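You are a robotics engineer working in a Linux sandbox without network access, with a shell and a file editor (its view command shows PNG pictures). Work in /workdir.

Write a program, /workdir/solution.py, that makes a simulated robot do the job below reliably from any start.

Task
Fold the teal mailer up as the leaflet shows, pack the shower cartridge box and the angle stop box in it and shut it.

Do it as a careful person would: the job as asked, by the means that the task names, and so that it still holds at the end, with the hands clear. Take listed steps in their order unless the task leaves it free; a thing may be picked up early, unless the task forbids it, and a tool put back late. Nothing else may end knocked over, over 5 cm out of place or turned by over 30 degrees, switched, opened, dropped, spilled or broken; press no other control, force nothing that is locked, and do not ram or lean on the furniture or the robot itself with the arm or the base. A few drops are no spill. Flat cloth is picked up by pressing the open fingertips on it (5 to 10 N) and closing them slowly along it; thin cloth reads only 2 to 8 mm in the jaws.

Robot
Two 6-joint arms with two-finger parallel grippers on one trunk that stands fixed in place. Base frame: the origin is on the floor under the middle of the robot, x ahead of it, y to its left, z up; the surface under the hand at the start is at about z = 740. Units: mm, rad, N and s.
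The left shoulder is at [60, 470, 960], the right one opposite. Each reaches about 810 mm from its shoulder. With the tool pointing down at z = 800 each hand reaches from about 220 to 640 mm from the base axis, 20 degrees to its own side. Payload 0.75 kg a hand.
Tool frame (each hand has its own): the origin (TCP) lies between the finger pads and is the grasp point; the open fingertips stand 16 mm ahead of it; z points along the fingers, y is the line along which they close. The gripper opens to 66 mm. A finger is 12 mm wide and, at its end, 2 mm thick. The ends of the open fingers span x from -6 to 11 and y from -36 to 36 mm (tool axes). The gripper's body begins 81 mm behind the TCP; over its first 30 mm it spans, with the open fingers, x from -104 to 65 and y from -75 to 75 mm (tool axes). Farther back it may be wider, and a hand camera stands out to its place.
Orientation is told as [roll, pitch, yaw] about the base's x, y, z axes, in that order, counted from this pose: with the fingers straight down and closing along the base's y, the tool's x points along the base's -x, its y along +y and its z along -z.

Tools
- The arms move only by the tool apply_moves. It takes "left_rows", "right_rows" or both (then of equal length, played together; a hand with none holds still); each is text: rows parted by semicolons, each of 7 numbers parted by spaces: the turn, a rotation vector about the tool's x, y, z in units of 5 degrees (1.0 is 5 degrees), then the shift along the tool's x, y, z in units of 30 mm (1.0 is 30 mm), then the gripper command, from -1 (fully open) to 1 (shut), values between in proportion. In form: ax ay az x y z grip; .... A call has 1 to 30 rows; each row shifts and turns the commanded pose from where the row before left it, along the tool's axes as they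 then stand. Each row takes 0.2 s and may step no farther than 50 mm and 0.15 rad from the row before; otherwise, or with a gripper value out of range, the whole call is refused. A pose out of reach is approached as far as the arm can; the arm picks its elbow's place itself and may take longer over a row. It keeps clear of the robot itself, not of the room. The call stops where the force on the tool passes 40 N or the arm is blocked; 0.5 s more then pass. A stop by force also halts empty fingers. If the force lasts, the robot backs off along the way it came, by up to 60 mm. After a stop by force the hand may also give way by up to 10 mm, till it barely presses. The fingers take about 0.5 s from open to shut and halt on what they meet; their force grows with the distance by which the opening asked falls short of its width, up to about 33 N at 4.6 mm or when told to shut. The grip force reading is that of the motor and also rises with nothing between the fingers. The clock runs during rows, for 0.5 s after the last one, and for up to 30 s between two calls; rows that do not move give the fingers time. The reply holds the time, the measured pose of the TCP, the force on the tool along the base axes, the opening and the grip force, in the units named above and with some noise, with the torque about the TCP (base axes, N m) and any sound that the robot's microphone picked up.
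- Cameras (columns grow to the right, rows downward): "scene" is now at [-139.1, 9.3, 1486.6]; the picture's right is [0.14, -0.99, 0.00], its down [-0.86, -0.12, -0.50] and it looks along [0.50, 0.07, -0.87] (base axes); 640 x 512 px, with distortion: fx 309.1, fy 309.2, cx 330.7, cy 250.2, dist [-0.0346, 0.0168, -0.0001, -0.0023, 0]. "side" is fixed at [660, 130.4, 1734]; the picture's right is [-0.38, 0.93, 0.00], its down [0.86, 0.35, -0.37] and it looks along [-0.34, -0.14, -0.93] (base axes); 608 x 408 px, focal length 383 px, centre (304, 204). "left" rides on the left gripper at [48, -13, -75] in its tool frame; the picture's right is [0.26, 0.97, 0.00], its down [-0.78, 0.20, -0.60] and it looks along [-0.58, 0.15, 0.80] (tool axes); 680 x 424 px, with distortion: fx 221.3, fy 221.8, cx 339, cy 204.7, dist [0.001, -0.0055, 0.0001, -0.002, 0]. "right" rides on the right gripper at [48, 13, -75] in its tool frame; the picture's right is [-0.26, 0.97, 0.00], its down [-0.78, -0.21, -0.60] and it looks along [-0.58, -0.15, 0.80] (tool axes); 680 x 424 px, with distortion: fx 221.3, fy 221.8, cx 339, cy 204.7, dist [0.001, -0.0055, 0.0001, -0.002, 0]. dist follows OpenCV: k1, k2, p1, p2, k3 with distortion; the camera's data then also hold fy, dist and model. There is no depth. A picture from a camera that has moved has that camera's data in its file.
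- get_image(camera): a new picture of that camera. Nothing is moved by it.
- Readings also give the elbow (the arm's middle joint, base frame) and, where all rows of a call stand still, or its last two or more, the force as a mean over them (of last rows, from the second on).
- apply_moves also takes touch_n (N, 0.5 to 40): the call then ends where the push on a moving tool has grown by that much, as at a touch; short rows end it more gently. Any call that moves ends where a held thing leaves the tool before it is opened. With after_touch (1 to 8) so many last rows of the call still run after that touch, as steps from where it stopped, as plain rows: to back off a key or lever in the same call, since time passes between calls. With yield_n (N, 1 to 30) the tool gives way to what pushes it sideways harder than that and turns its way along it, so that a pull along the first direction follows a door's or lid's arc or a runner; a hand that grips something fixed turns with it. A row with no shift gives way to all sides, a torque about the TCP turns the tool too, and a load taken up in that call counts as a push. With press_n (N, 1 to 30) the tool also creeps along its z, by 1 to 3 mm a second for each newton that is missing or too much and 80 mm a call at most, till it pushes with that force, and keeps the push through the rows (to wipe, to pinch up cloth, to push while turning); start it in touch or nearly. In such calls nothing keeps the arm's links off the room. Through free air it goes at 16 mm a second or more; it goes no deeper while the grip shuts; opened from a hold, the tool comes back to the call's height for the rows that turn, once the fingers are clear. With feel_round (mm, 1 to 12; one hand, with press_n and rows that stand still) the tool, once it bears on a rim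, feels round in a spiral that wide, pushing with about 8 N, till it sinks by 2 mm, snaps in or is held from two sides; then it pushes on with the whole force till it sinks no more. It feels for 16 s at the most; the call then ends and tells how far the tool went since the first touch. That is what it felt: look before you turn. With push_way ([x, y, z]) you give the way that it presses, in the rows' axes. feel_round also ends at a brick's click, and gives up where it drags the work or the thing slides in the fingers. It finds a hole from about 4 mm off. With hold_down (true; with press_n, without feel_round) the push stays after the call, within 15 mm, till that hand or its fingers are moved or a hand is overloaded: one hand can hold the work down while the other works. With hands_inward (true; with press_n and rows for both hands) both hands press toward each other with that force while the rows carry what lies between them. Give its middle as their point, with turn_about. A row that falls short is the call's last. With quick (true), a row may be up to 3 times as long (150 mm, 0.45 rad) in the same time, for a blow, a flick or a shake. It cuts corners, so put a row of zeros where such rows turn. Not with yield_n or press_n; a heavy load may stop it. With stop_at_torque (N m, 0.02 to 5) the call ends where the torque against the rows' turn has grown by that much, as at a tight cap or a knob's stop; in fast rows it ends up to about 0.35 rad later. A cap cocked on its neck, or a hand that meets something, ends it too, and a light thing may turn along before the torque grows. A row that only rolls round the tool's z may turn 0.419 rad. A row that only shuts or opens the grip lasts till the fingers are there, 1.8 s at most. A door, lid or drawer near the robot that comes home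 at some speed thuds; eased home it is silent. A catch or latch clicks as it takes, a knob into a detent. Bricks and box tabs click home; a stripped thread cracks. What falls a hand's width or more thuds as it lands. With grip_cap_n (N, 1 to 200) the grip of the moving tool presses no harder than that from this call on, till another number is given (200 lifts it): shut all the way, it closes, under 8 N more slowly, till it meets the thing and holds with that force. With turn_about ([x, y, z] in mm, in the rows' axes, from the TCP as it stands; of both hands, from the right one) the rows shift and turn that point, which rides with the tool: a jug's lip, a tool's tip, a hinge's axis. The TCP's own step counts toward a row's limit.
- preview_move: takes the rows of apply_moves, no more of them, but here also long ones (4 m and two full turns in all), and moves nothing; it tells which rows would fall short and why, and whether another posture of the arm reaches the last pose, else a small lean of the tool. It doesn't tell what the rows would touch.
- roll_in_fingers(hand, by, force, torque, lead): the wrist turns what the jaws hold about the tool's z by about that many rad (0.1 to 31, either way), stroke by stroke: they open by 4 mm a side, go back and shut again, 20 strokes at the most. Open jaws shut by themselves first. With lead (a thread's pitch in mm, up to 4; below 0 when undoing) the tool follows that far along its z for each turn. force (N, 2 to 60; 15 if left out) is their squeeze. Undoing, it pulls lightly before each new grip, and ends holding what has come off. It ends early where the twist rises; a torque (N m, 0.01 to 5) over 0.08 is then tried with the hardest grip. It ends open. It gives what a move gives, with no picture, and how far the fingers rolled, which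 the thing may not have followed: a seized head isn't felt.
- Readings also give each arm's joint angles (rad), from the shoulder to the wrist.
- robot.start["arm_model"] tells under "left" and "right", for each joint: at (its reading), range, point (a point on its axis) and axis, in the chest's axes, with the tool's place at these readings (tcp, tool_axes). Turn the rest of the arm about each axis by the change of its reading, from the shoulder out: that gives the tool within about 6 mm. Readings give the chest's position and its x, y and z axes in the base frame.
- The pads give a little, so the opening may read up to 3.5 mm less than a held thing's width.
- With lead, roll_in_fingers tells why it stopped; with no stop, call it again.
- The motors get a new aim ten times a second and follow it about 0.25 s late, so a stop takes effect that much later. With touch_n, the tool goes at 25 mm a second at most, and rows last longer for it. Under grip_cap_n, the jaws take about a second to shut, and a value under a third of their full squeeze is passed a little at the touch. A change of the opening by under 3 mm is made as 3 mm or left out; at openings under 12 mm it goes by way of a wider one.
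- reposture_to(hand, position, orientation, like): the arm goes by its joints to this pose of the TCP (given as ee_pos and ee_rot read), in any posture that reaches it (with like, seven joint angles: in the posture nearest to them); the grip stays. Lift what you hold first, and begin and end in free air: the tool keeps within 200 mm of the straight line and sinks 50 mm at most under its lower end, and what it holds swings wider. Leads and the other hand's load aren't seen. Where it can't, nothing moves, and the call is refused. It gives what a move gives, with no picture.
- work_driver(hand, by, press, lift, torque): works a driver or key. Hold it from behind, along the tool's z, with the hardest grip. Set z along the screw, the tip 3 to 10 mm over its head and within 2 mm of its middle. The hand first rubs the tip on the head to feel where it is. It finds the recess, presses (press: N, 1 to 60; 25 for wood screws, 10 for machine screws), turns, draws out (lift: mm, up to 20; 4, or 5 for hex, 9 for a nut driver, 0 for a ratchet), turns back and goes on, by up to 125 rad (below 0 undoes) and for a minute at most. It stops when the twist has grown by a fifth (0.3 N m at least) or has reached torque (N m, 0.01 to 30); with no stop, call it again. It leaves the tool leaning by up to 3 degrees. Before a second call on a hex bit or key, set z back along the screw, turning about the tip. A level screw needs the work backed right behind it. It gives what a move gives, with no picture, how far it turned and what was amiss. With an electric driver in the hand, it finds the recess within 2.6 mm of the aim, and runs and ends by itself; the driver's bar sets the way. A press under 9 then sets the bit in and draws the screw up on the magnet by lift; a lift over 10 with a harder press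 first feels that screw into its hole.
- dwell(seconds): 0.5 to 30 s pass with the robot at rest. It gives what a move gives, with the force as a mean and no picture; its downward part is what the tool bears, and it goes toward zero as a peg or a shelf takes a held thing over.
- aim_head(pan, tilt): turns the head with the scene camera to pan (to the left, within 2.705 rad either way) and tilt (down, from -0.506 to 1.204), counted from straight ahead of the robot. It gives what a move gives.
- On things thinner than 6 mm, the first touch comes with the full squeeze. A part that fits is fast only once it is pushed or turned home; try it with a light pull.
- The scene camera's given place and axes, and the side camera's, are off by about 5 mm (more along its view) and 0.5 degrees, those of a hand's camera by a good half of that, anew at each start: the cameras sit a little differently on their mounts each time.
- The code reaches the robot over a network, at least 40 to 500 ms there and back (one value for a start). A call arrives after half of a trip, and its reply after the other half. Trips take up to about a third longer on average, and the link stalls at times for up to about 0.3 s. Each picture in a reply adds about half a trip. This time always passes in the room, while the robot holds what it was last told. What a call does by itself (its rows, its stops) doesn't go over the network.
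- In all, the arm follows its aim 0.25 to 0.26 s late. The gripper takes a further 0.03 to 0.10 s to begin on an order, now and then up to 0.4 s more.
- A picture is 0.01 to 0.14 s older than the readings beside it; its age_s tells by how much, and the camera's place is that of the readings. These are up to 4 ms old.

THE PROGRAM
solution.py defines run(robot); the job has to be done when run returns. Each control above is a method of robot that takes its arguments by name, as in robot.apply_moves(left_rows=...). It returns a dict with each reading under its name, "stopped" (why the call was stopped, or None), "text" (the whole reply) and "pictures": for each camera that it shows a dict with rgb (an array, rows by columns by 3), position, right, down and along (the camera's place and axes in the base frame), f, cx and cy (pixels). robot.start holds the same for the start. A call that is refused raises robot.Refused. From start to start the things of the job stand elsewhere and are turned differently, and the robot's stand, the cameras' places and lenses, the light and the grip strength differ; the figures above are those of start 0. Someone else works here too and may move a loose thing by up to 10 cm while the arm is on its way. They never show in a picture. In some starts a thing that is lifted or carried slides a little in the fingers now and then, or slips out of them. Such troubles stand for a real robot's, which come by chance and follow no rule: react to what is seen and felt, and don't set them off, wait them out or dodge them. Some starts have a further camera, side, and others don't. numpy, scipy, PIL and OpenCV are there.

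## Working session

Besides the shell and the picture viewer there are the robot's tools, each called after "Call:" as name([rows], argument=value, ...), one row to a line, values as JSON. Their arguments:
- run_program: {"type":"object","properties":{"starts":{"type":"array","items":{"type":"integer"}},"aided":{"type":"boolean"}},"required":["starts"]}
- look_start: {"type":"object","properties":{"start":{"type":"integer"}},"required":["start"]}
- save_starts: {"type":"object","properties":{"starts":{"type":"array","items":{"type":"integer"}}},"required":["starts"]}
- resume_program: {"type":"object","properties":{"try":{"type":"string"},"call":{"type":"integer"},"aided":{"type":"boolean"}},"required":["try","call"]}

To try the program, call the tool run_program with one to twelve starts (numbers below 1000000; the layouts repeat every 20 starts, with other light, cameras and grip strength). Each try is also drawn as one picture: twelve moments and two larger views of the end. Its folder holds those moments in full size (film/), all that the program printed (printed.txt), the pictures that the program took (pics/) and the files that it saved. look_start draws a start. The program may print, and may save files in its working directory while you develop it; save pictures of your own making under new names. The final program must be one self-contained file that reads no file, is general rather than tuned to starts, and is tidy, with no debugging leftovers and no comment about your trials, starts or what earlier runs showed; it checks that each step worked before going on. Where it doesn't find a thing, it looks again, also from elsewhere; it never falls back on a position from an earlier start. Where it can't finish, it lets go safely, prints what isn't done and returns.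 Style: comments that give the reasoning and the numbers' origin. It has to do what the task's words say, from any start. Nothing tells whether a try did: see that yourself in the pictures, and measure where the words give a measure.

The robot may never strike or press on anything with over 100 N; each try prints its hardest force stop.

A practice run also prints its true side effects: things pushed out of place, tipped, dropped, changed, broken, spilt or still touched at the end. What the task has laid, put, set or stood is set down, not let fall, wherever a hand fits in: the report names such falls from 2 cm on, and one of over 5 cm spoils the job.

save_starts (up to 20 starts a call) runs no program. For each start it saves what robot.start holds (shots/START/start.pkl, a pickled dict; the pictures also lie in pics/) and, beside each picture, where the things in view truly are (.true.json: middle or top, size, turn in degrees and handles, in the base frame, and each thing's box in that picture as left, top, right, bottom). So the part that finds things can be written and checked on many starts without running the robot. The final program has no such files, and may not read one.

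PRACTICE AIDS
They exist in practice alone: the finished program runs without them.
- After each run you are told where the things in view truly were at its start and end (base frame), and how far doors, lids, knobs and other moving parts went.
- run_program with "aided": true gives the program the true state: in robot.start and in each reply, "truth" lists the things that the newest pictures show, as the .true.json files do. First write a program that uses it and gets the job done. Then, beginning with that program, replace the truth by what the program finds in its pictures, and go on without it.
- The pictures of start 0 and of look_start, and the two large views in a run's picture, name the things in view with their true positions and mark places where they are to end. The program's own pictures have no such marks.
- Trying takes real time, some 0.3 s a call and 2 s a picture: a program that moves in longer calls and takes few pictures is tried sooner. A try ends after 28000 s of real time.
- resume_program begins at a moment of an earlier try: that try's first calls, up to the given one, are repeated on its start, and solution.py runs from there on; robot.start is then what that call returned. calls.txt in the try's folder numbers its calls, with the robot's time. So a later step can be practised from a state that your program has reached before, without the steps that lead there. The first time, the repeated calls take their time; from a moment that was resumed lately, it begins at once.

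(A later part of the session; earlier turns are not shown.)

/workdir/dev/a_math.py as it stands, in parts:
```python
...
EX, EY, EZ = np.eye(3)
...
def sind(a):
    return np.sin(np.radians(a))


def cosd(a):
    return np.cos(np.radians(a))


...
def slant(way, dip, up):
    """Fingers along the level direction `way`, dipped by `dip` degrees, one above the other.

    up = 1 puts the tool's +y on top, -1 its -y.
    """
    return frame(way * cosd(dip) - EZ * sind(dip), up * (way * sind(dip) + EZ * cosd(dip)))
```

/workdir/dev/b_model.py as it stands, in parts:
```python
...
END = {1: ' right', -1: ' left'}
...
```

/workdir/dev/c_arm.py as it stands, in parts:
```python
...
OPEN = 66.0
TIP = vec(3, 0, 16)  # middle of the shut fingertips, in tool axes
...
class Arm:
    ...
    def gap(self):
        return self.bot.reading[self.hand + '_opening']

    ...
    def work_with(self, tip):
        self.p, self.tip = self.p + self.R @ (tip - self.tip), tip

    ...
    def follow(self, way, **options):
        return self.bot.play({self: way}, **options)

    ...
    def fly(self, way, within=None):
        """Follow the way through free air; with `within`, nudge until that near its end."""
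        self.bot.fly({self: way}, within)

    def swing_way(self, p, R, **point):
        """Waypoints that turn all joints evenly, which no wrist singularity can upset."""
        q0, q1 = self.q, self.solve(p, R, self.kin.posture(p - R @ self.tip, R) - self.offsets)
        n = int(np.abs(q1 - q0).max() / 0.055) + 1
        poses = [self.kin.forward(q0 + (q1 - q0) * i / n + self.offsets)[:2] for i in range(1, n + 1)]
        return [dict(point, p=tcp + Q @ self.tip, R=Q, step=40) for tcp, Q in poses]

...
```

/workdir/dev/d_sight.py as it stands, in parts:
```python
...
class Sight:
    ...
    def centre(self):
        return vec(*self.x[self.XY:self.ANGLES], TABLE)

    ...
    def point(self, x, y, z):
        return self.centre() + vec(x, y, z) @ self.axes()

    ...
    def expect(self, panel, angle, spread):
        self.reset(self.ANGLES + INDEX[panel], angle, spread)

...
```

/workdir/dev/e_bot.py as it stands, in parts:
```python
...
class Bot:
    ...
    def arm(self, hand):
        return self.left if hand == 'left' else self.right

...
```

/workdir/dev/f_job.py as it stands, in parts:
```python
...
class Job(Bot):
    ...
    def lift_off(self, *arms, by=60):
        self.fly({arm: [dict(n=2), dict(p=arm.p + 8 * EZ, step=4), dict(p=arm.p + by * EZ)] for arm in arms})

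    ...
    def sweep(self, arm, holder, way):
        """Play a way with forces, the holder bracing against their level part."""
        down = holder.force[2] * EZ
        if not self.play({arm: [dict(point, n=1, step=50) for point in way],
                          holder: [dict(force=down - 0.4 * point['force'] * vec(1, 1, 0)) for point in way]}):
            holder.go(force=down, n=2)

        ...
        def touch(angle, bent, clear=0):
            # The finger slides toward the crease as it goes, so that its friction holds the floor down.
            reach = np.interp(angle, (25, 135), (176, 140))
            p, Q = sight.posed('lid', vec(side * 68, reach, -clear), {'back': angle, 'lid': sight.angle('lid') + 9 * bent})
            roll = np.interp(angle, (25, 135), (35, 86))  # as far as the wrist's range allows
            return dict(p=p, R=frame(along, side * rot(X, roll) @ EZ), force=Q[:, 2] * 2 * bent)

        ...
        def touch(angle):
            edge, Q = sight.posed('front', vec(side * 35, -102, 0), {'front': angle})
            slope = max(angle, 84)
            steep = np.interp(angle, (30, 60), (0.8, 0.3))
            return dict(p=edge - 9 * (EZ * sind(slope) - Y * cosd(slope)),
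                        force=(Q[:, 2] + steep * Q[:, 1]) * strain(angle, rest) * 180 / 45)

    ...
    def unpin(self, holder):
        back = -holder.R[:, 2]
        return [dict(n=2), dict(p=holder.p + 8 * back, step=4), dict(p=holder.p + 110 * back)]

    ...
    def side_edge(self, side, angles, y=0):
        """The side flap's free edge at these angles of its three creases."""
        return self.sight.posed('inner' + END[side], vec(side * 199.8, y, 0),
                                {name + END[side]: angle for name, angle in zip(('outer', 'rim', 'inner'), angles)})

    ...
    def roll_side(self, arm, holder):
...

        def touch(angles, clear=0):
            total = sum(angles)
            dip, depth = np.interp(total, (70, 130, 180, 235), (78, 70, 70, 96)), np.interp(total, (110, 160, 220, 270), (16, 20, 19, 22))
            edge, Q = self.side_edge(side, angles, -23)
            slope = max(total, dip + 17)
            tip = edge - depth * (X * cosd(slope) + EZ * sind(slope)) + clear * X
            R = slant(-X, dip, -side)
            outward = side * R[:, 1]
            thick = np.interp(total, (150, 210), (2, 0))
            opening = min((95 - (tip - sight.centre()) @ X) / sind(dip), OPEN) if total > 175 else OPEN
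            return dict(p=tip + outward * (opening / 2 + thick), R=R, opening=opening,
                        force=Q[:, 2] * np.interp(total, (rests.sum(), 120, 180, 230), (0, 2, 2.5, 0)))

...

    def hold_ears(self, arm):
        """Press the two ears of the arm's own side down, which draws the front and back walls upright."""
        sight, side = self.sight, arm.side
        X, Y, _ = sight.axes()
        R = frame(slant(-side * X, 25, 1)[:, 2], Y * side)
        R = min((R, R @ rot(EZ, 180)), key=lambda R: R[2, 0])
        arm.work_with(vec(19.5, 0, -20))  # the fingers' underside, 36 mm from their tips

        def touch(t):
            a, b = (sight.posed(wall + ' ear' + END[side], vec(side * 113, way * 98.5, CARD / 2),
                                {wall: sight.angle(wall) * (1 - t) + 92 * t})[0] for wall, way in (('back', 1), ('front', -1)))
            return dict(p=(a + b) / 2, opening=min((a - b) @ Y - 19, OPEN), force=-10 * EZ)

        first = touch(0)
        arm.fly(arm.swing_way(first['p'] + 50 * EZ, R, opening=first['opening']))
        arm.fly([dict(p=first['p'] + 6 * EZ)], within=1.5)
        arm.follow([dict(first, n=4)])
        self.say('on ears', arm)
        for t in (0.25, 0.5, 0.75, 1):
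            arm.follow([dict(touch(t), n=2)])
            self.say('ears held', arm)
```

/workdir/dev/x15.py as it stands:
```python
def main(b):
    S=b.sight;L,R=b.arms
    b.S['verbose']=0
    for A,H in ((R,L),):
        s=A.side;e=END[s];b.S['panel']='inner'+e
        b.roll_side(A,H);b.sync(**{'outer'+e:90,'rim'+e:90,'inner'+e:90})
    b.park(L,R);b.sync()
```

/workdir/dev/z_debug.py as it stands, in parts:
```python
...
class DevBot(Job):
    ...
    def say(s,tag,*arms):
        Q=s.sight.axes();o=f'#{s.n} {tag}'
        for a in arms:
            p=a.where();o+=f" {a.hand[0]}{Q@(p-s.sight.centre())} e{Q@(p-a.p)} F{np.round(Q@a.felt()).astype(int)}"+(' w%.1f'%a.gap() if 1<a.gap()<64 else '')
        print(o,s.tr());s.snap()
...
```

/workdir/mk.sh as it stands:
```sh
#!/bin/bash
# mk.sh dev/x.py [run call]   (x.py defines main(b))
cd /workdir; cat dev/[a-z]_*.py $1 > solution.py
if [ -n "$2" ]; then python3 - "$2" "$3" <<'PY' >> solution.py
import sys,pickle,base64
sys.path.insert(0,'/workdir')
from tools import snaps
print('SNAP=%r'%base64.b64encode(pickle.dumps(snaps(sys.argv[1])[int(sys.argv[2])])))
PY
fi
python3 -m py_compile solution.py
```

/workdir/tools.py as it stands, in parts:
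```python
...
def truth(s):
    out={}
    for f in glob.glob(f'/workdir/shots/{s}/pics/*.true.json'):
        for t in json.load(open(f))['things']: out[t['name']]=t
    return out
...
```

```bash
cd /workdir; cat dev/d_sight.py; cat runs/042_start5/printed.txt; cat runs/043_start5/printed.txt; cat sheet.py
```

```text
# ------------------------------------------------------------------ seeing
def look_up(image, uv):
    return cv2.remap(image, uv[..., 0].astype(np.float32), uv[..., 1].astype(np.float32), cv2.INTER_LINEAR)


def camera_pose(picture):
    axes = np.array([picture['right'], picture['down'], picture['along']], float).T
    return np.array(picture['position'], float), Rotation.from_matrix(axes).as_matrix()


class View:
    """A picture freed of lens distortion, with its camera's pose."""

    def __init__(self, camera, picture):
        self.camera = camera
        self.given = self.p, self.R = camera_pose(picture)
        self.f, self.c = vec(picture['f'], picture.get('fy', picture['f'])), vec(picture['cx'], picture['cy'])
        K = np.array([[self.f[0], 0, self.c[0]], [0, self.f[1], self.c[1]], [0, 0, 1]])
        dist = np.array(picture.get('dist', np.zeros(5)), float)
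        self.rgb = cv2.undistort(np.ascontiguousarray(picture['rgb'], np.uint8), K, dist)
        self.shape = self.rgb.shape[:2]
        inside = cv2.undistort(np.full(self.shape, 255, np.uint8), K, dist)
        self.usable = (cv2.erode(inside, np.ones((3, 3), np.uint8), borderValue=0) > 250).astype(np.float32)
        self.soft = cv2.GaussianBlur(self.rgb.astype(np.float32), (0, 0), 0.7)
        red, green = self.soft[..., 0], self.soft[..., 1]
        # About +0.3 on the card, -0.2 on wood and 0 on the robot, in light and in shade.
        self.teal = (green - red) / (green + red + 12)

    def local(self, P):
        return (P - self.p) @ self.R

    def pixel(self, P):
        Q = self.local(P)
        return Q[..., :2] / np.maximum(Q[..., 2:], 5) * self.f + self.c

    def at_height(self, uv, z):
        rays = np.c_[(np.reshape(uv, (-1, 2)) - self.c) / self.f, np.ones(np.size(uv) // 2)] @ self.R.T
        return self.p + rays * (z - self.p[2]) / rays[:, 2:]

    def cover(self, bodies):
        """Mask of the pixels that these convex bodies cover."""
        mask, near = np.zeros(self.shape, np.uint8), 8
        for corners in bodies:
            Q = self.local(corners)
            behind, ahead = Q[Q[:, 2] < near, None], Q[None, Q[:, 2] >= near]
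            if ahead.size:
                cut = behind + (ahead - behind) * (near - behind[..., 2:]) / (ahead - behind)[..., 2:]
                Q = np.r_[ahead[0], cut.reshape(-1, 3)]
                outline = cv2.convexHull(((Q[:, :2] / Q[:, 2:] * self.f + self.c) * 16).astype(np.int32))
                cv2.fillConvexPoly(mask, outline, 1, cv2.LINE_8, 4)
        return mask

    def ignore(self, bodies, margin):
        self.usable[cv2.dilate(self.cover(bodies), np.ones((2 * margin + 1,) * 2, np.uint8)) > 0] = 0

    def silhouette(self, R, t):
        """Samples on the posed mailer's silhouette: panel, place, pixel and outward normal."""
        panel, P, along = SAMPLES
        P, along = np.einsum('nij,nj->ni', R[panel], P) + t[panel], np.einsum('nij,nj->ni', R[panel], along)
        uv = self.pixel(P)
        d = self.pixel(P + along * 0.1) - uv
        normal = np.c_[d[:, 1], -d[:, 0]] / (np.linalg.norm(d, axis=1, keepdims=True) + 1e-9)
        mask = self.cover([c @ Q.T + p for c, Q, p in zip(CORNERS, R, t)]).astype(np.float32)
        drop = look_up(mask, uv[:, None] + normal[:, None] * vec(-4, -2, 2, 4)[:, None]) @ vec(1, 1, -1, -1)
        keep = (np.abs(drop) > 1.7) & (self.local(P)[:, 2] > 15) & (look_up(self.usable, uv[:, None])[:, 0] > 0.99)
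        return panel[keep], P[keep], uv[keep], (normal * np.sign(drop)[:, None])[keep]

    def edge_offsets(self, uv, normal, reach):
        """How far along each normal the nearest end of the teal lies (nan if none within reach)."""
        if not len(uv):
            return np.zeros(0)
        steps = np.arange(-reach - 4, reach + 5.0)
        line = uv[:, None] + normal[:, None] * steps[:, None]
        teal, usable = look_up(self.teal, line), look_up(self.usable, line) > 0.99
        i = np.arange(4, len(steps) - 5)
        inner, outer = np.minimum(teal[:, i - 2], teal[:, i - 3]), np.maximum(teal[:, i + 3], teal[:, i + 4])
        half = (inner + outer) / 2
        edge = ((inner > 0.06) & (outer < 0) & (inner - outer > 0.14) & (teal[:, i] >= half)
                & (teal[:, i + 1] < half) & usable[:, i - 3] & usable[:, i + 4])
        offset = np.where(edge, steps[i] + (teal[:, i] - half) / np.maximum(teal[:, i] - teal[:, i + 1], 1e-3), 1e9)
        offset = offset[np.arange(len(uv)), np.abs(offset).argmin(1)]
        return np.where(offset < 1e8, offset, np.nan)


class Sight:
    """A Kalman filter over all that the pictures tell.

    Its state (mm, degrees): per arm six encoder offsets and the hand camera's error on its
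    mount; the head camera's error; the mailer's x, y, yaw and its sixteen crease angles.
    """
    FIRST = {'left': 0, 'right': 12, 'scene': 24}
    XY, ANGLES = 30, 32

    def __init__(self, bot):
        self.bot = bot
        # The maker's figures: tips 2 to 6 degrees off, mostly at the wrist; the head camera
        # 5 mm and 0.5 degrees off, a hand camera a good half of that.
        arm = [1, 0.6, 0.6, 3, 2, 2] + [3] * 3 + [0.3] * 3
        self.x = np.zeros(self.ANGLES + len(PANELS))
        self.P = np.diag(np.r_[arm, arm, [6] * 3, [0.5] * 3, [0.01] * (2 + len(PANELS))] ** 2)
        self.mounts = {}
        for arm in bot.arms:
            (p, R), (cp, cR) = arm.read_pose(), camera_pose(bot.reading['pictures'][arm.hand])
            self.mounts[arm.hand] = R.T @ (cp - p), R.T @ cR

    # --- the mailer as now believed
    def centre(self):
        return vec(*self.x[self.XY:self.ANGLES], TABLE)

    def yaw(self):
        return self.x[self.ANGLES]

    def axes(self):
        return rot(EZ, self.yaw()).T

    def point(self, x, y, z):
        return self.centre() + vec(x, y, z) @ self.axes()

    def angle(self, panel):
        return self.x[self.ANGLES + INDEX[panel]]

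    def panels(self, x=None):
        x = self.x if x is None else x
        return place_panels(x[self.XY], x[self.XY + 1], x[self.ANGLES:])

    def posed(self, panel, point, angles):
        """Where a point of the blank would be at these crease angles, and its panel's rotation."""
        x = self.x.copy()
        for name, angle in angles.items():
            x[self.ANGLES + INDEX[name]] = angle
        R, t = (part[INDEX[panel]] for part in self.panels(x)[:2])
        return R @ point + t, R

    def reset(self, i, value, spread):
        self.P[i, :] = self.P[:, i] = 0
        self.x[i], self.P[i, i] = value, spread ** 2

    def expect(self, panel, angle, spread):
        self.reset(self.ANGLES + INDEX[panel], angle, spread)

    def expect_place(self, p, yaw, mm, degrees):
        self.reset(self.XY, p[0], mm)
        self.reset(self.XY + 1, p[1], mm)
        self.expect('floor', yaw, degrees)

    def loosen(self, mm, degrees):
        i = np.arange(self.XY, self.ANGLES + 1)
        self.P[i, i] += vec(mm, mm, degrees) ** 2

    # --- pictures
    def view(self, camera):
        view = View(camera, self.bot.picture(camera))
        if camera != 'scene':
            shift, turn = self.mounts[camera]
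            tool = view.R @ turn.T
            view.joints = self.bot.arm(camera).read_joints((view.p - tool @ shift, tool))
        self.aim(view, self.x)
        for arm in self.bot.arms:
            view.ignore(*((arm.fingers(), 8) if arm.hand == camera else (arm.fingers() + arm.links(), 3)))
        return view

    def aim(self, view, x):
        """Pose the view's camera for state x; returns how its shift and turn (rad) follow x."""
        i, B = self.FIRST[view.camera], np.zeros((6, len(x)))
        if view.camera == 'scene':
            tool, (p, R) = np.eye(3), view.given
        else:
            tcp, tool, axes, points = self.bot.arm(view.camera).kin.forward(view.joints + np.radians(x[i:i + 6]))
            shift, turn = self.mounts[view.camera]
            p, R = tcp + tool @ shift, tool @ turn
            B[:, i:i + 6] = np.radians(np.r_[np.cross(axes, p - points).T, axes.T])
            i += 6
        view.p, view.R = p + tool @ x[i:i + 3], expm(tool @ np.radians(x[i + 3:i + 6])) @ R
        B[:3, i:i + 3], B[3:, i + 3:i + 6] = tool, np.radians(tool)
        return B

    def match(self, view, x, reach):
        """Offsets (px) from the model's silhouette to the teal's edge, and how they follow x."""
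        B = self.aim(view, x)
        R, t, axes, points = self.panels(x)
        panel, P, uv, normal = view.silhouette(R, t)
        offset = view.edge_offsets(uv, normal, reach)
        C, n = view.local(P), normal * view.f
        pull = np.c_[n, -(n * C[:, :2]).sum(1) / C[:, 2]] / C[:, 2:] @ view.R.T
        J = -np.c_[pull, np.cross(P - view.p, pull)] @ B
        J[:, self.XY:self.ANGLES] = pull[:, :2]
        J[:, self.ANGLES:] = np.radians(np.einsum('nj,nkj->nk', pull, np.cross(axes, P[:, None] - points))) * CARRIED[panel]
        return offset, J, uv, panel

    def fit(self, views, x, reaches):
        """Robust Gauss-Newton from x, with a shrinking search; returns state, information, fitting share."""
        prior = information = np.linalg.inv(self.P)
        for reach in reaches:
            found = [self.match(view, x, reach) for view in views]
            offset, J = np.concatenate([f[0] for f in found]), np.concatenate([f[1] for f in found])
            offset, J = offset[np.isfinite(offset)], J[np.isfinite(offset)]
            step, scale = np.zeros(len(x)), max(reach / 4, 1)
            for _ in range(4):
                # Neighbouring samples err alike, so four of them count as one.
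                weight = 1 / (1 + ((offset - J @ step) / scale) ** 2) ** 2 / scale ** 2 / 4
                information = J.T @ (J * weight[:, None]) + prior
                step = np.linalg.solve(information, J.T @ (weight * offset) + prior @ (self.x - x))
            x = x + step
        offset = np.concatenate([self.match(view, x, 3)[0] for view in views])
        hits = int((np.abs(offset) < 1.5).sum())
        return x, information, hits, hits / max(len(offset), 1)

    def update(self, views, tries=1, share=0.5):
        """Take the views in, if the model comes to fit that share of their silhouettes."""
        spread = np.linalg.cholesky(self.P)
        best, random = None, np.random.default_rng(0)
        for i in range(tries):
            start = self.x + (spread @ random.normal(size=len(self.x)) if i else 0)
            x, information, hits, fitting = self.fit(views, start, (30, 20, 12, 8, 5, 4, 3, 3))
            score = hits * fitting - (x - self.x) @ np.linalg.solve(self.P, x - self.x)
            if best is None or score > best[0]:
                best = score, x, information, hits, fitting
            if fitting > 0.85:
                break
        _, x, information, hits, fitting = best
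        self.bot.debug_fit(views, x, hits, fitting)
        good = fitting >= share and hits >= 40
        if good:
            self.x, self.P = x, np.linalg.inv(information)
            self.P = (self.P + self.P.T) / 2
            for arm in self.bot.arms:
                i = self.FIRST[arm.hand]
                arm.offsets = np.radians(x[i:i + 6])
        for view in views:
            self.aim(view, self.x)
        return good

    def look(self, *cameras, **options):
        return self.update([self.view(camera) for camera in cameras], **options)

    def find_blank(self):
        """Search the head camera's picture, seen from above, for the flat blank at any yaw."""
        view, cell = self.view('scene'), 4.0
        xs, ys = np.arange(-40, 900, cell), np.arange(-600, 600, cell)
        grid = np.stack(np.broadcast_arrays(xs[:, None], ys[None], TABLE + CARD), -1)
        teal = np.clip(look_up(view.teal, view.pixel(grid)), -0.15, 0.15)
        best, half = (-np.inf,), 66  # the blank reaches 257 mm from its origin
        for yaw in range(0, 360, 4):
            shape = np.zeros((2 * half + 1,) * 2, np.uint8)
            for corners in CORNERS:
                cells = (corners @ rot(EZ, yaw).T)[:, 1::-1] / cell + half
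                cv2.fillConvexPoly(shape, cv2.convexHull((cells * 16).astype(np.int32)), 1, cv2.LINE_8, 4)
            # Teal inside counts for it, teal in a band around it against it.
            template = 2.0 * shape - cv2.dilate(shape, np.ones((9, 9), np.uint8))
            _, score, _, (j, i) = cv2.minMaxLoc(cv2.matchTemplate(teal, template.astype(np.float32), cv2.TM_CCORR))
            best = max(best, (score, xs[i + half], ys[j + half], yaw))
        self.expect_place(best[1:3], best[3], 15, 4)
        return self.update([view], share=0.4)

#208 roll [72.2  6.4 15.5] r[144.5 -22.8  79.5] e[ 1.3  0.2 -0.7] F[ 5 -2  2] l[-89.3   1.2  46.3] e[ 2.1  0.1 -1.4] F[-1  0 11] w34.2 ir=11 fel=94 rr=2 or=75 fer=88 front=89 bel=87 back=88 M=(350 -7 741 y-90 t0)
#209 roll [90.  11.4 20.5] r[110.1 -23.4  73.4] e[ 0.5 -0.4 -2.2] F[ 5 -2  1] l[-89.3   1.2  46.4] e[ 2.1  0.1 -1.3] F[-1 -1 12] w34.2 ir=19 rr=10 or=90 fer=90 ber=90 M=(349 -7 741 y-90 t0)
#210 roll [90.  48.2 25.2] r[ 92.1 -23.3  54.3] e[-1.5 -0.3 -0.5] F[ 3 -2  4] l[-89.2   1.2  46.4] e[ 2.2  0.1 -1.3] F[-1 -1 11] w34.2 ir=26 rr=46
#211 roll [90. 85. 30.] r[ 78.3 -22.5  36.7] e[ 1.1  0.5 -1.8] F[ 4 -3  2] w40.2 l[-89.2   1.2  46.4] e[ 2.2  0.1 -1.3] F[ 1  1 10] w34.2 ir=24 rr=93 or=86 fer=89 ber=89
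#212 roll [90. 85. 45.] r[ 78.6 -22.5  33.6] e[-0.4  0.5  0. ] F[ 4 -3  4] w31.7 l[-89.2   1.2  46.4] e[ 2.2  0.1 -1.3] F[ 0 -1 11] w34.2 ir=29 rr=99 or=88
#213 roll [90. 85. 60.] r[ 81.8 -22.3  32.1] e[-0.4  0.7  1.2] F[ 0 -1  5] w24.2 l[-89.2   1.3  46.4] e[ 2.2  0.2 -1.3] F[ 1 -1 10] w34.2 ir=44 rr=98
#214 roll [90.  81.5 81. ] r[ 84.8 -22.3  30.4] e[-1.5  0.7  0.7] F[-6  3 -1] w17.9 l[-89.2   1.3  46.4] e[ 2.2  0.2 -1.3] F[-1 -1 11] w34.2 ir=59 or=89
#215 roll [ 90.  78. 102.] r[ 85.6 -22.7  31.6] e[-4.5  0.3  0.5] F[-10   4  -3] w16.5 l[-89.1   1.2  46.4] e[ 2.4  0.1 -1.3] F[ 2  0 10] w34.4 ir=63 rr=97 ol=2 M=(349 -8 742 y-90 t0)
#216 shut r[ 85.7 -23.1  31.8] e[-4.4 -0.1  0.8] F[-8  3 -4] w16.2 ir=64 rr=96 bel=86 M=(349 -8 742 y-91 t0)
#217 seat r[ 86.7 -23.1  31.2] e[-3.3 -0.1  0.1] F[ 3 -3 10] w17.8 ir=65 fel=92 rr=95 bel=84 M=(349 -9 741 y-91 t0)
#218 seat r[ 89.8 -23.1  31.2] e[-0.3 -0.1  0.2] F[-4  2  2] w8.5 ir=110 rr=70 or=90 fer=90 ol=1 ber=90
#219 open r[ 90.2 -23.3  30.7] e[ 0.2 -0.3 -0.3] F[-4  2 -1] w50.2 ir=73 rr=66 or=85 fer=89 ber=89
#222 sync ir=57 fel=90 rr=57 or=55 fer=87 ber=86 bel=83
TROUBLE off {'outer right': 90, 'rim right': 90, 'inner right': 90}
END 222 ir=57 fel=90 rr=57 or=55 fer=87 ol=1 ber=86 front=89 bel=83 wr=1 back=88 wl=14 M=(349 -9 741 y-91 t0)
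#208 roll [72.2  6.4 15.5] r[144.1 -22.7  79.6] e[ 1.   0.3 -0.6] F[ 4 -2  2] l[-89.3   1.2  46.3] e[ 2.1  0.1 -1.4] F[-1  0 11] w34.2 ir=11 fel=94 rr=2 or=75 fer=88 front=89 bel=87 back=88 M=(350 -7 741 y-90 t0)
#209 roll [90.  11.4 20.5] r[110.4 -22.9  74.2] e[ 0.8  0.1 -1.3] F[ 5 -2  2] l[-89.4   1.2  46.4] e[ 2.1  0.1 -1.3] F[-2  0 10] w34.2 ir=18 rr=9 or=90 fer=90 ber=90
#210 roll [90.  50.7 22.8] r[ 91.9 -23.   54.9] e[-1.5  0.   0.3] F[ 2 -2  5] l[-89.2   1.2  46.4] e[ 2.2  0.1 -1.3] F[-1 -1 10] w34.2 ir=26 rr=45 M=(349 -7 741 y-90 t0)
#211 roll [90. 90. 25.] r[ 79.  -22.2  36.9] e[ 1.7  0.8 -1.9] F[ 4 -3  2] w43.0 l[-89.2   1.2  46.4] e[ 2.2  0.1 -1.3] F[ 1  1 10] w34.2 ir=24 rr=92 or=87 fer=89 ber=89
#212 roll [90.  91.  41.5] r[ 79.5 -22.2  34. ] e[0.1 0.8 0.4] F[ 5 -3  4] w29.8 l[-89.2   1.3  46.4] e[ 2.2  0.2 -1.3] F[ 1  0 10] w34.2 ir=33 rr=99 or=88
#213 roll [90. 92. 58.] r[ 83.6 -21.5  28.7] e[ 0.6  1.5 -0.9] F[-2  0  3] w25.1 l[-89.2   1.3  46.4] e[ 2.2  0.2 -1.3] F[ 1 -2 11] w34.2 ir=54 rr=98 or=89 M=(350 -7 741 y-90 t0)
#214 shut r[ 84.9 -21.7  28.6] e[-0.1  1.3  0.6] F[-3  1  1] w19.0 ir=61 ol=1 M=(349 -7 741 y-90 t0)
#215 tilt r[ 84.9 -21.7  29.3] e[-1.9  1.3  1.3] F[-6  2 -2] w17.3 ir=63 rr=97 M=(350 -7 741 y-90 t0)
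#216 tilt r[ 85.3 -21.9  29.9] e[-2.7  1.1  1.9] F[-7  4 -1] w16.3 ir=65 rr=95
#217 tilt r[ 85.6 -22.   30.4] e[-3.4  1.   2.4] F[-6  4 -1] w15.8 ir=66 M=(349 -7 741 y-90 t0)
#218 level r[ 85.8 -21.9  31.1] e[-3.2  1.1  3.1] F[ 4 -3  6] w16.3 ol=2 bel=86 M=(349 -8 741 y-90 t0)
#219 seat r[ 85.7 -21.9  30.9] e[-3.3  1.1  4.9] F[-1  0 18] w16.5 
#220 seat r[ 84.8 -21.5  26.7] e[-4.2  1.5  3.7] F[-3  2 20] w17.9 
#221 seat r[ 84.6 -21.5  25.8] e[-4.4  1.5  6.8] F[ 1 -1 23] w18.2 
#222 hard r[ 84.3 -21.3  25.8] e[-4.7  1.7  6.8] F[ 4 -2  2] w17.4 ir=70 rr=91 or=90 M=(349 -8 742 y-90 t0)
#223 open r[ 84.2 -20.6  26.3] e[-4.8  2.4  7.3] F[ 3 -1  2] w50.4 ir=53 rr=84 or=87 ol=1 M=(349 -8 741 y-90 t0)
#226 sync ir=39 fel=90 rr=56 or=55 fer=87 ber=86 bel=83
TROUBLE off {'outer right': 90, 'rim right': 90, 'inner right': 90}
END 226 ir=39 fel=90 rr=56 or=55 fer=87 ol=1 ber=86 front=89 bel=83 wr=1 back=88 wl=14 M=(349 -8 741 y-90 t0)
#!/usr/bin/env python3
"""sheet.py out cols scale files...   (hand pictures are turned upright)"""
import sys
from PIL import Image,ImageDraw
cols=int(sys.argv[1]);sc=float(sys.argv[2]);fs=sys.argv[3:]
ims=[]
for f in fs:
    crop=None
    if '@' in f: f,c=f.split('@');crop=tuple(map(int,c.split(',')))
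    im=Image.open(f).convert('RGB')
    if f.endswith(('_left.png','_right.png')): im=im.rotate(180)
    if crop: im=im.crop(crop)
    im=im.resize((int(im.width*sc),int(im.height*sc)),Image.BICUBIC)
    ImageDraw.Draw(im).text((3,3),f.split('/')[-1],fill=(255,255,0));ims.append(im)
w=max(i.width for i in ims);h=max(i.height for i in ims)
W=Image.new('RGB',(w*cols,h*((len(ims)+cols-1)//cols)))
for k,i in enumerate(ims): W.paste(i,(w*(k%cols),h*(k//cols)))
W.save('/workdir/pics/s.png')
```

```bash
cd /workdir; python3 -c "
from tools import *
t=truth(5)
for k,v in t.items(): print(k,{a:b for a,b in v.items() if a not in('name','box')})
"; ls runs/042_start5 runs/042_start5/film; tail -30 runs/042_start5/calls.txt | cut -c1-200
```

```text
teal mailer {'centre': [402.0, -22.0, 741.0], 'size': [186.0, 103.0, 3.0], 'yaw': -88.0, 'tilt': 0, 'foot_top_z': [740.0, 743.0]}
shower cartridge box {'centre': [488.0, 238.0, 757.0], 'size': [80.0, 36.0, 34.0], 'yaw': -36.0, 'tilt': 0, 'foot_top_z': [740.0, 774.0]}
teal mailer inside {'top': [406.0, -22.0, 743.0], 'size': [142.0, 76.0], 'yaw': -88.0}
angle stop box {'centre': [405.0, -358.0, 756.0], 'size': [58.0, 44.0, 32.0], 'yaw': 173.0, 'tilt': 0, 'foot_top_z': [740.0, 772.0]}
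teal mailer right inner wall {'centre': [407.0, -198.0, 741.0], 'handles': [[408.0, -215.0, 741.0]], 'moves': 'turns', 'axis': [-1.0, -0.03, 0.0], 'pivot': [406.0, -173.0, 741.0], 'now': 0.0, 'shut_open': [90.0, 0.0]}
teal mailer left front ear {'centre': [323.0, 88.0, 741.0], 'handles': [[326.0, 105.0, 741.0]], 'moves': 'turns', 'axis': [1.0, 0.03, 0.0], 'pivot': [322.0, 65.0, 741.0], 'now': -0.0, 'shut_open': [90.0, 0.0]}
teal mailer right wall top {'centre': [406.0, -170.0, 741.0], 'moves': 'turns', 'axis': [-1.0, -0.03, 0.0], 'pivot': [406.0, -166.0, 741.0], 'now': -0.0, 'shut_open': [90.0, 0.0]}
teal mailer right outer wall {'centre': [405.0, -141.0, 741.0], 'moves': 'turns', 'axis': [-1.0, -0.03, 0.0], 'pivot': [405.0, -116.0, 741.0], 'now': -0.0, 'shut_open': [90.0, 0.0]}
teal mailer right front ear {'centre': [330.0, -137.0, 741.0], 'handles': [[334.0, -154.0, 741.0]], 'moves': 'turns', 'axis': [-1.0, -0.03, 0.0], 'pivot': [327.0, -114.0, 741.0], 'now': -0.0, 'shut_open': [90.0, 0.0]}
teal mailer left wall top {'centre': [398.0, 126.0, 741.0], 'moves': 'turns', 'axis': [1.0, 0.03, 0.0], 'pivot': [398.0, 122.0, 741.0], 'now': -0.0, 'shut_open': [90.0, 0.0]}
teal mailer left inner wall {'centre': [397.0, 154.0, 741.0], 'handles': [[396.0, 171.0, 741.0]], 'moves': 'turns', 'axis': [1.0, 0.03, 0.0], 'pivot': [398.0, 129.0, 741.0], 'now': 0.0, 'shut_open': [90.0, 0.0]}
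teal mailer left outer wall {'centre': [398.0, 97.0, 741.0], 'moves': 'turns', 'axis': [1.0, 0.03, 0.0], 'pivot': [399.0, 71.0, 741.0], 'now': -0.0, 'shut_open': [90.0, 0.0]}
teal mailer right back ear {'centre': [481.0, -132.0, 741.0], 'handles': [[477.0, -150.0, 741.0]], 'moves': 'turns', 'axis': [-1.0, -0.03, 0.0], 'pivot': [482.0, -110.0, 741.0], 'now': 0.0, 'shut_open': [90.0, 0.0]}
teal mailer front wall {'centre': [325.0, -24.0, 741.0], 'moves': 'turns', 'axis': [-0.03, 1.0, 0.0], 'pivot': [350.0, -24.0, 741.0], 'now': 0.0, 'shut_open': [90.0, 0.0]}
teal mailer left back ear {'centre': [474.0, 92.0, 741.0], 'handles': [[470.0, 109.0, 741.0]], 'moves': 'turns', 'axis': [1.0, 0.03, 0.0], 'pivot': [477.0, 70.0, 741.0], 'now': 0.0, 'shut_open': [90.0, 0.0]}
teal mailer right lid wing {'centre': [558.0, -118.0, 741.0], 'handles': [[569.0, -133.0, 741.0]], 'moves': 'turns', 'axis': [-1.0, -0.03, 0.0], 'pivot': [555.0, -100.0, 741.0], 'now': 0.0, 'shut_open': [90.0, 0.0]}
runs/042_start5:
calls.txt
film
film.png
pics
printed.txt
solution.py
state.pkl

runs/042_start5/film:
00_579s.png
01_579s.png
02_600s.png
03_600s.png
04_600s.png
05_633s.png
06_633s.png
07_640s.png
08_640s.png
09_640s.png
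10_640s.png
11_640s.png
193 580.2 s get_image
194 583.0 s apply_moves
195 583.3 s get_image
196 590.4 s apply_moves
197 591.6 s apply_moves
198 592.7 s apply_moves
199 594.3 s apply_moves
200 595.8 s apply_moves
201 597.0 s apply_moves
202 598.4 s apply_moves
203 599.6 s apply_moves
204 599.9 s get_image
205 606.9 s apply_moves
206 608.1 s apply_moves
207 609.5 s apply_moves
208 611.5 s apply_moves
209 613.7 s apply_moves
210 615.7 s apply_moves
211 618.2 s apply_moves
212 620.2 s apply_moves
213 622.2 s apply_moves
214 624.6 s apply_moves
215 626.9 s apply_moves
216 628.5 s apply_moves
217 630.8 s apply_moves
218 632.7 s apply_moves
219 634.3 s apply_moves
220 636.6 s apply_moves
221 639.2 s apply_moves
222 639.5 s get_image
```

```bash
cd /workdir; python3 - <<'E'
import re
s=open('dev/f_job.py').read()
a=s.index("        def touch(angles, clear=0):\n            total = sum(angles)")
b=s.index("    def hold_ears")
new='''        def touch(angles, clear=0, depth=None):
            total = sum(angles)
            dip, depth = np.interp(total, (70, 130, 180, 235), (78, 70, 70, 95)), depth or np.interp(total, (110, 160, 220), (16, 20, 18))
            edge, Q = self.side_edge(side, angles, -23)
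            slope = max(total, dip + 17)
            tip = edge - depth * (X * cosd(slope) + EZ * sind(slope)) + clear * X
            R = slant(-X, dip, -side)
            outward = side * R[:, 1]
            thick = np.interp(total, (150, 210), (2, 0))
            opening = min((95 - (tip - sight.centre()) @ X) / sind(dip), OPEN) if total > 175 else OPEN
            return dict(p=tip + outward * (opening / 2 + thick), R=R, opening=opening,
                        force=Q[:, 2] * np.interp(total, (rests.sum(), 120, 180, 230), (0, 2, 2.5, 0)))

        arm.work_with(TIP)
        first = touch(rests, 14)
        arm.fly(arm.swing_way(first['p'] + 50 * EZ, first['R'], opening=OPEN))
        arm.fly([dict(p=first['p'])], within=2)
        stages = [rests, (90, rests[1] + 10, rests[2] + 10), (90, 90, max(rests[2] + 12, 25)), (90, 97, 50)]
        for a, b in zip(stages, stages[1:]):
            self.sweep(arm, holder, [touch(angles) for angles in np.linspace(a, b, 13)[1:]])
            self.say('roll %s' % np.array(b), arm, holder)
        self.sweep(arm, holder, [touch(stages[-1], depth=depth) for depth in (15, 12, 9, 6, 4)])
        self.say('low', arm)
        shut = sight.point(side * 90, -23, 11)
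        for cap in (12, 20, 30):
            arm.follow([dict(p=shut - X * 3, opening=0, force=0 * EZ, n=4)], grip_cap_n=cap)
            self.say('shut', arm)
            if arm.gap() < 11:
                break
        arm.follow([dict(p=shut, R=slant(-X, 91, -side), n=3)], grip_cap_n=7)
        self.say('level', arm)
        for down in (2, 4, 6):
            arm.follow([dict(p=shut - down * EZ, force=-min(3 * down, 10) * EZ, n=3)])
            self.say('seat', arm)
        arm.follow([dict(n=3)], grip_cap_n=4)
        self.say('soft', arm)
        arm.follow([dict(force=0 * EZ, n=2), dict(opening=16, n=3)])
        self.say('open', arm)
        arm.follow([dict(opening=50, n=3)])
        self.say('open', arm)
        self.lift_off(arm, by=90)
        holder.fly(self.unpin(holder))
        for name in ('outer', 'rim', 'inner'):
            sight.expect(name + END[side], 90, 3)

'''
open('dev/f_job.py','w').write(s[:a]+new+s[b:])
E
./mk.sh dev/x15.py 041 204; python3 dry.py 5
```

```text
dry ok ['END 223 ir=10 fel=92 rr=1 or=54 fer=87 ber=86 front=88 bel=85 wr=1 back=87 wl=14 M=(349 -7 741 y-90 t0)']   ** CLOSE 208 ['roll_side:1004', 'sweep:801'] {'left wing left': 6}
   ** CLOSE 209 ['roll_side:1004', 'sweep:801'] {'left wing left': 6, 'right inner right': 9}
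   ** CLOSE 210 ['roll_side:1004', 'sweep:801'] {'left wing left': 6}
   ** CLOSE 211 ['roll_side:1006', 'sweep:801'] {'left wing left': 6}
   ** CLOSE 215 ['main:1133', 'roll_side:1017'] {'right inner right': 8}
   ** CLOSE 216 ['main:1133', 'roll_side:1017'] {'right inner right': 8}
   ** CLOSE 217 ['main:1133', 'roll_side:1019'] {'right inner right': 8}
   ** CLOSE 219 ['main:1133', 'roll_side:1023'] {'right inner right': 1}
   ** CLOSE 220 ['roll_side:1025', 'lift_off:717'] {'right inner right': 1, 'right finger in flight outer right': 5, 'right finger in flight rim right': 2, 'right finger in flight inner right': 2}
   ** CLOSE 221 ['main:1133', 'roll_side:1026'] {'left wing left': 6}
```

Call:
resume_program(try="041_start5", call=204, aided=true)

```text
start 5: the program ran to its end; ended at 654 s after 22 calls; force stops 0; side effects: none; picture: runs/044_start5/film.png
truly, at the start (base frame, mm): teal mailer middle [402.0, -22.0, 741.0], turned -88.0 degrees; shower cartridge box middle [488.0, 238.0, 757.0], turned -36.0 degrees; teal mailer inside top [406.0, -22.0, 743.0], turned -88.0 degrees; angle stop box middle [405.0, -358.0, 756.0], turned 173.0 degrees; teal mailer right inner wall middle [407.0, -198.0, 741.0], turned to 0.0 degrees (shut 90.0, open 0.0); teal mailer left front ear middle [323.0, 88.0, 741.0], turned to -0.0 degrees (shut 90.0, open 0.0); teal mailer right wall top middle [406.0, -170.0, 741.0], turned to -0.0 degrees (shut 90.0, open 0.0); teal mailer right outer wall middle [405.0, -141.0, 741.0], turned to -0.0 degrees (shut 90.0, open 0.0); teal mailer right front ear middle [330.0, -137.0, 741.0], turned to -0.0 degrees (shut 90.0, open 0.0); teal mailer left wall top middle [398.0, 126.0, 741.0], turned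 to -0.0 degrees (shut 90.0, open 0.0); teal mailer left inner wall middle [397.0, 154.0, 741.0], turned to 0.0 degrees (shut 90.0, open 0.0); teal mailer left outer wall middle [398.0, 97.0, 741.0], turned to -0.0 degrees (shut 90.0, open 0.0); teal mailer right back ear middle [481.0, -132.0, 741.0], turned to 0.0 degrees (shut 90.0, open 0.0); teal mailer front wall middle [325.0, -24.0, 741.0], turned to 0.0 degrees (shut 90.0, open 0.0); teal mailer left back ear middle [474.0, 92.0, 741.0], turned to 0.0 degrees (shut 90.0, open 0.0); teal mailer right lid wing middle [558.0, -118.0, 741.0], turned to 0.0 degrees (shut 90.0, open 0.0)
truly, at the end (base frame, mm): teal mailer middle [350.0, -7.0, 741.0], turned -90.0 degrees; shower cartridge box middle [488.0, 238.0, 757.0], turned -36.0 degrees; teal mailer inside top [354.0, -7.0, 743.0], turned -90.0 degrees; angle stop box middle [405.0, -358.0, 756.0], turned 173.0 degrees; teal mailer left inner wall middle [351.0, 169.0, 743.0], turned to -0.0 degrees (shut 90.0, open 0.0); teal mailer left lid wing middle [401.0, 93.0, 843.0], turned to 14.1 degrees (shut 90.0, open 0.0); teal mailer left wall top middle [351.0, 141.0, 742.0], turned to 0.1 degrees (shut 90.0, open 0.0); teal mailer right lid wing middle [405.0, -107.0, 843.0], turned to 1.4 degrees (shut 90.0, open 0.0); teal mailer left outer wall middle [351.0, 112.0, 742.0], turned to 0.9 degrees (shut 90.0, open 0.0); teal mailer left back ear middle [381.0, 86.0, 766.0], turned to 81.9 degrees (shut 90.0, open 0.0); teal mailer right wall top middle [350.0, -97.0, 793.0], turned to 81.1 degrees (shut 90.0, open 0.0); teal mailer left front ear middle [321.0, 83.0, 766.0], turned to 90.5 degrees (shut 90.0, open 0.0); teal mailer right outer wall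 middle [350.0, -100.0, 767.0], turned to 89.5 degrees (shut 90.0, open 0.0); teal mailer right front ear middle [321.0, -97.0, 766.0], turned to 89.4 degrees (shut 90.0, open 0.0); teal mailer right inner wall middle [350.0, -93.0, 769.0], turned to 98.0 degrees (shut 90.0, open 0.0); teal mailer right back ear middle [380.0, -97.0, 766.0], turned to 89.4 degrees (shut 90.0, open 0.0)
truly, parts that move: teal mailer right inner wall turns from 90 (shut) to 0 (open) degrees: 0 at the start, 0 to 110.4 on the way, 98 at the end; teal mailer left front ear turns from 90 (shut) to 0 (open) degrees: -0 at the start, -0 to 94.7 on the way, 90.5 at the end; teal mailer right wall top turns from 90 (shut) to 0 (open) degrees: -0 at the start, -0 to 98.3 on the way, 81.1 at the end; teal mailer right outer wall turns from 90 (shut) to 0 (open) degrees: -0 at the start, -0 to 90.5 on the way, 89.5 at the end; teal mailer right front ear turns from 90 (shut) to 0 (open) degrees: -0 at the start, -0 to 90 on the way, 89.4 at the end; teal mailer left wall top turns from 90 (shut) to 0 (open) degrees: -0 at the start, -0 to 0.1 on the way, 0.1 at the end; teal mailer left inner wall turns from 90 (shut) to 0 (open) degrees: 0 at the start, 0 to 0 on the way, -0 at the end; teal mailer left outer wall turns from 90 (shut) to 0 (open) degrees: -0 at the start, -0 to 1 on the way, 0.9 at the end
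#208 roll [90.  11.4 20.5] r[111.3 -23.   74.2] e[ 1.7  0.  -1.4] F[ 5 -2  2] l[-89.3   1.2  46.4] e[ 2.1  0.1 -1.3] F[-2  0 10] w34.2 ir=18 fel=94 rr=8 or=90 fer=90 ber=90 front=89 bel=87 back=88 M=(350 -7 741 y-90 t0)
#209 roll [90 90 25] r[ 78.7 -22.1  36.3] e[ 1.8  0.9 -2. ] F[ 4 -3  2] w43.0 l[-89.2   1.2  46.4] e[ 2.2  0.1 -1.3] F[ 1 -1 12] w34.2 ir=23 rr=93 or=88 fer=89 ber=89 M=(349 -7 741 y-90 t0)
#210 roll [90 97 50] r[ 82.4 -21.5  28.5] e[0.6 1.5 0.6] F[ 2 -2  4] w27.0 l[-89.2   1.3  46.4] e[ 2.2  0.2 -1.3] F[ 0  0 11] w34.2 ir=50 rr=98 M=(350 -7 741 y-90 t0)
#211 low r[ 77.8 -21.3  16.2] e[-0.2  1.7 -0.3] F[ 5 -3  4] w33.8 
#212 shut r[ 82.1 -21.1  13.9] e[-4.9  1.9  2.9] F[-5  2  0] w23.8 ir=65 rr=96 or=89 ol=1
#213 shut r[ 88.7 -20.6  13.6] e[1.7 2.4 2.6] F[-1  0  3] w9.0 ir=110 fel=95 rr=70 or=90 fer=90 ber=90 bel=83
#214 level r[ 88.2 -20.3  13.5] e[-1.8  2.7  2.5] F[-6  4  1] w8.3 front=90
#215 seat r[ 88.  -20.3  13.5] e[-2.   2.7  4.5] F[ 0  1 15] w8.3 fel=94
#216 seat r[ 88.2 -20.1  12.9] e[-1.8  2.9  5.9] F[ 2 -2 21] w8.5 ir=104 rr=77 bel=82
!! 217 apply_moves  heard: click
#217 seat r[ 88.1 -20.1  12.4] e[-1.9  2.9  7.4] F[ 0 -2 23] w8.5 ir=100 rr=80
#218 soft r[ 88.2 -20.3  12.1] e[-1.8  2.7  7.1] F[ 1 -2 23] w8.5 ir=99 rr=81
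#219 open r[ 87.6 -19.5  12.3] e[-2.4  3.5  7.3] F[ 3 -3  1] w15.5 ir=98 fer=89 ber=89
#220 open r[ 87.  -18.9  12.2] e[-3.   4.1  7.2] F[ 1 -2  0] w50.6 
#223 sync fel=90
#226 sync 
END 226 ir=98 fel=90 rr=81 or=90 fer=89 ol=1 ber=89 front=90 bel=82 wr=1 back=88 wl=14 M=(350 -7 741 y-90 t0)
```

```bash
cd /workdir; ls runs/044_start5/pics | tail -3; ls runs/044_start5/film
```

```text
274_scene.png
277_scene.json
277_scene.png
00_600s.png
01_600s.png
02_600s.png
03_600s.png
04_632s.png
05_632s.png
06_641s.png
07_641s.png
08_654s.png
09_654s.png
10_654s.png
11_654s.png
```

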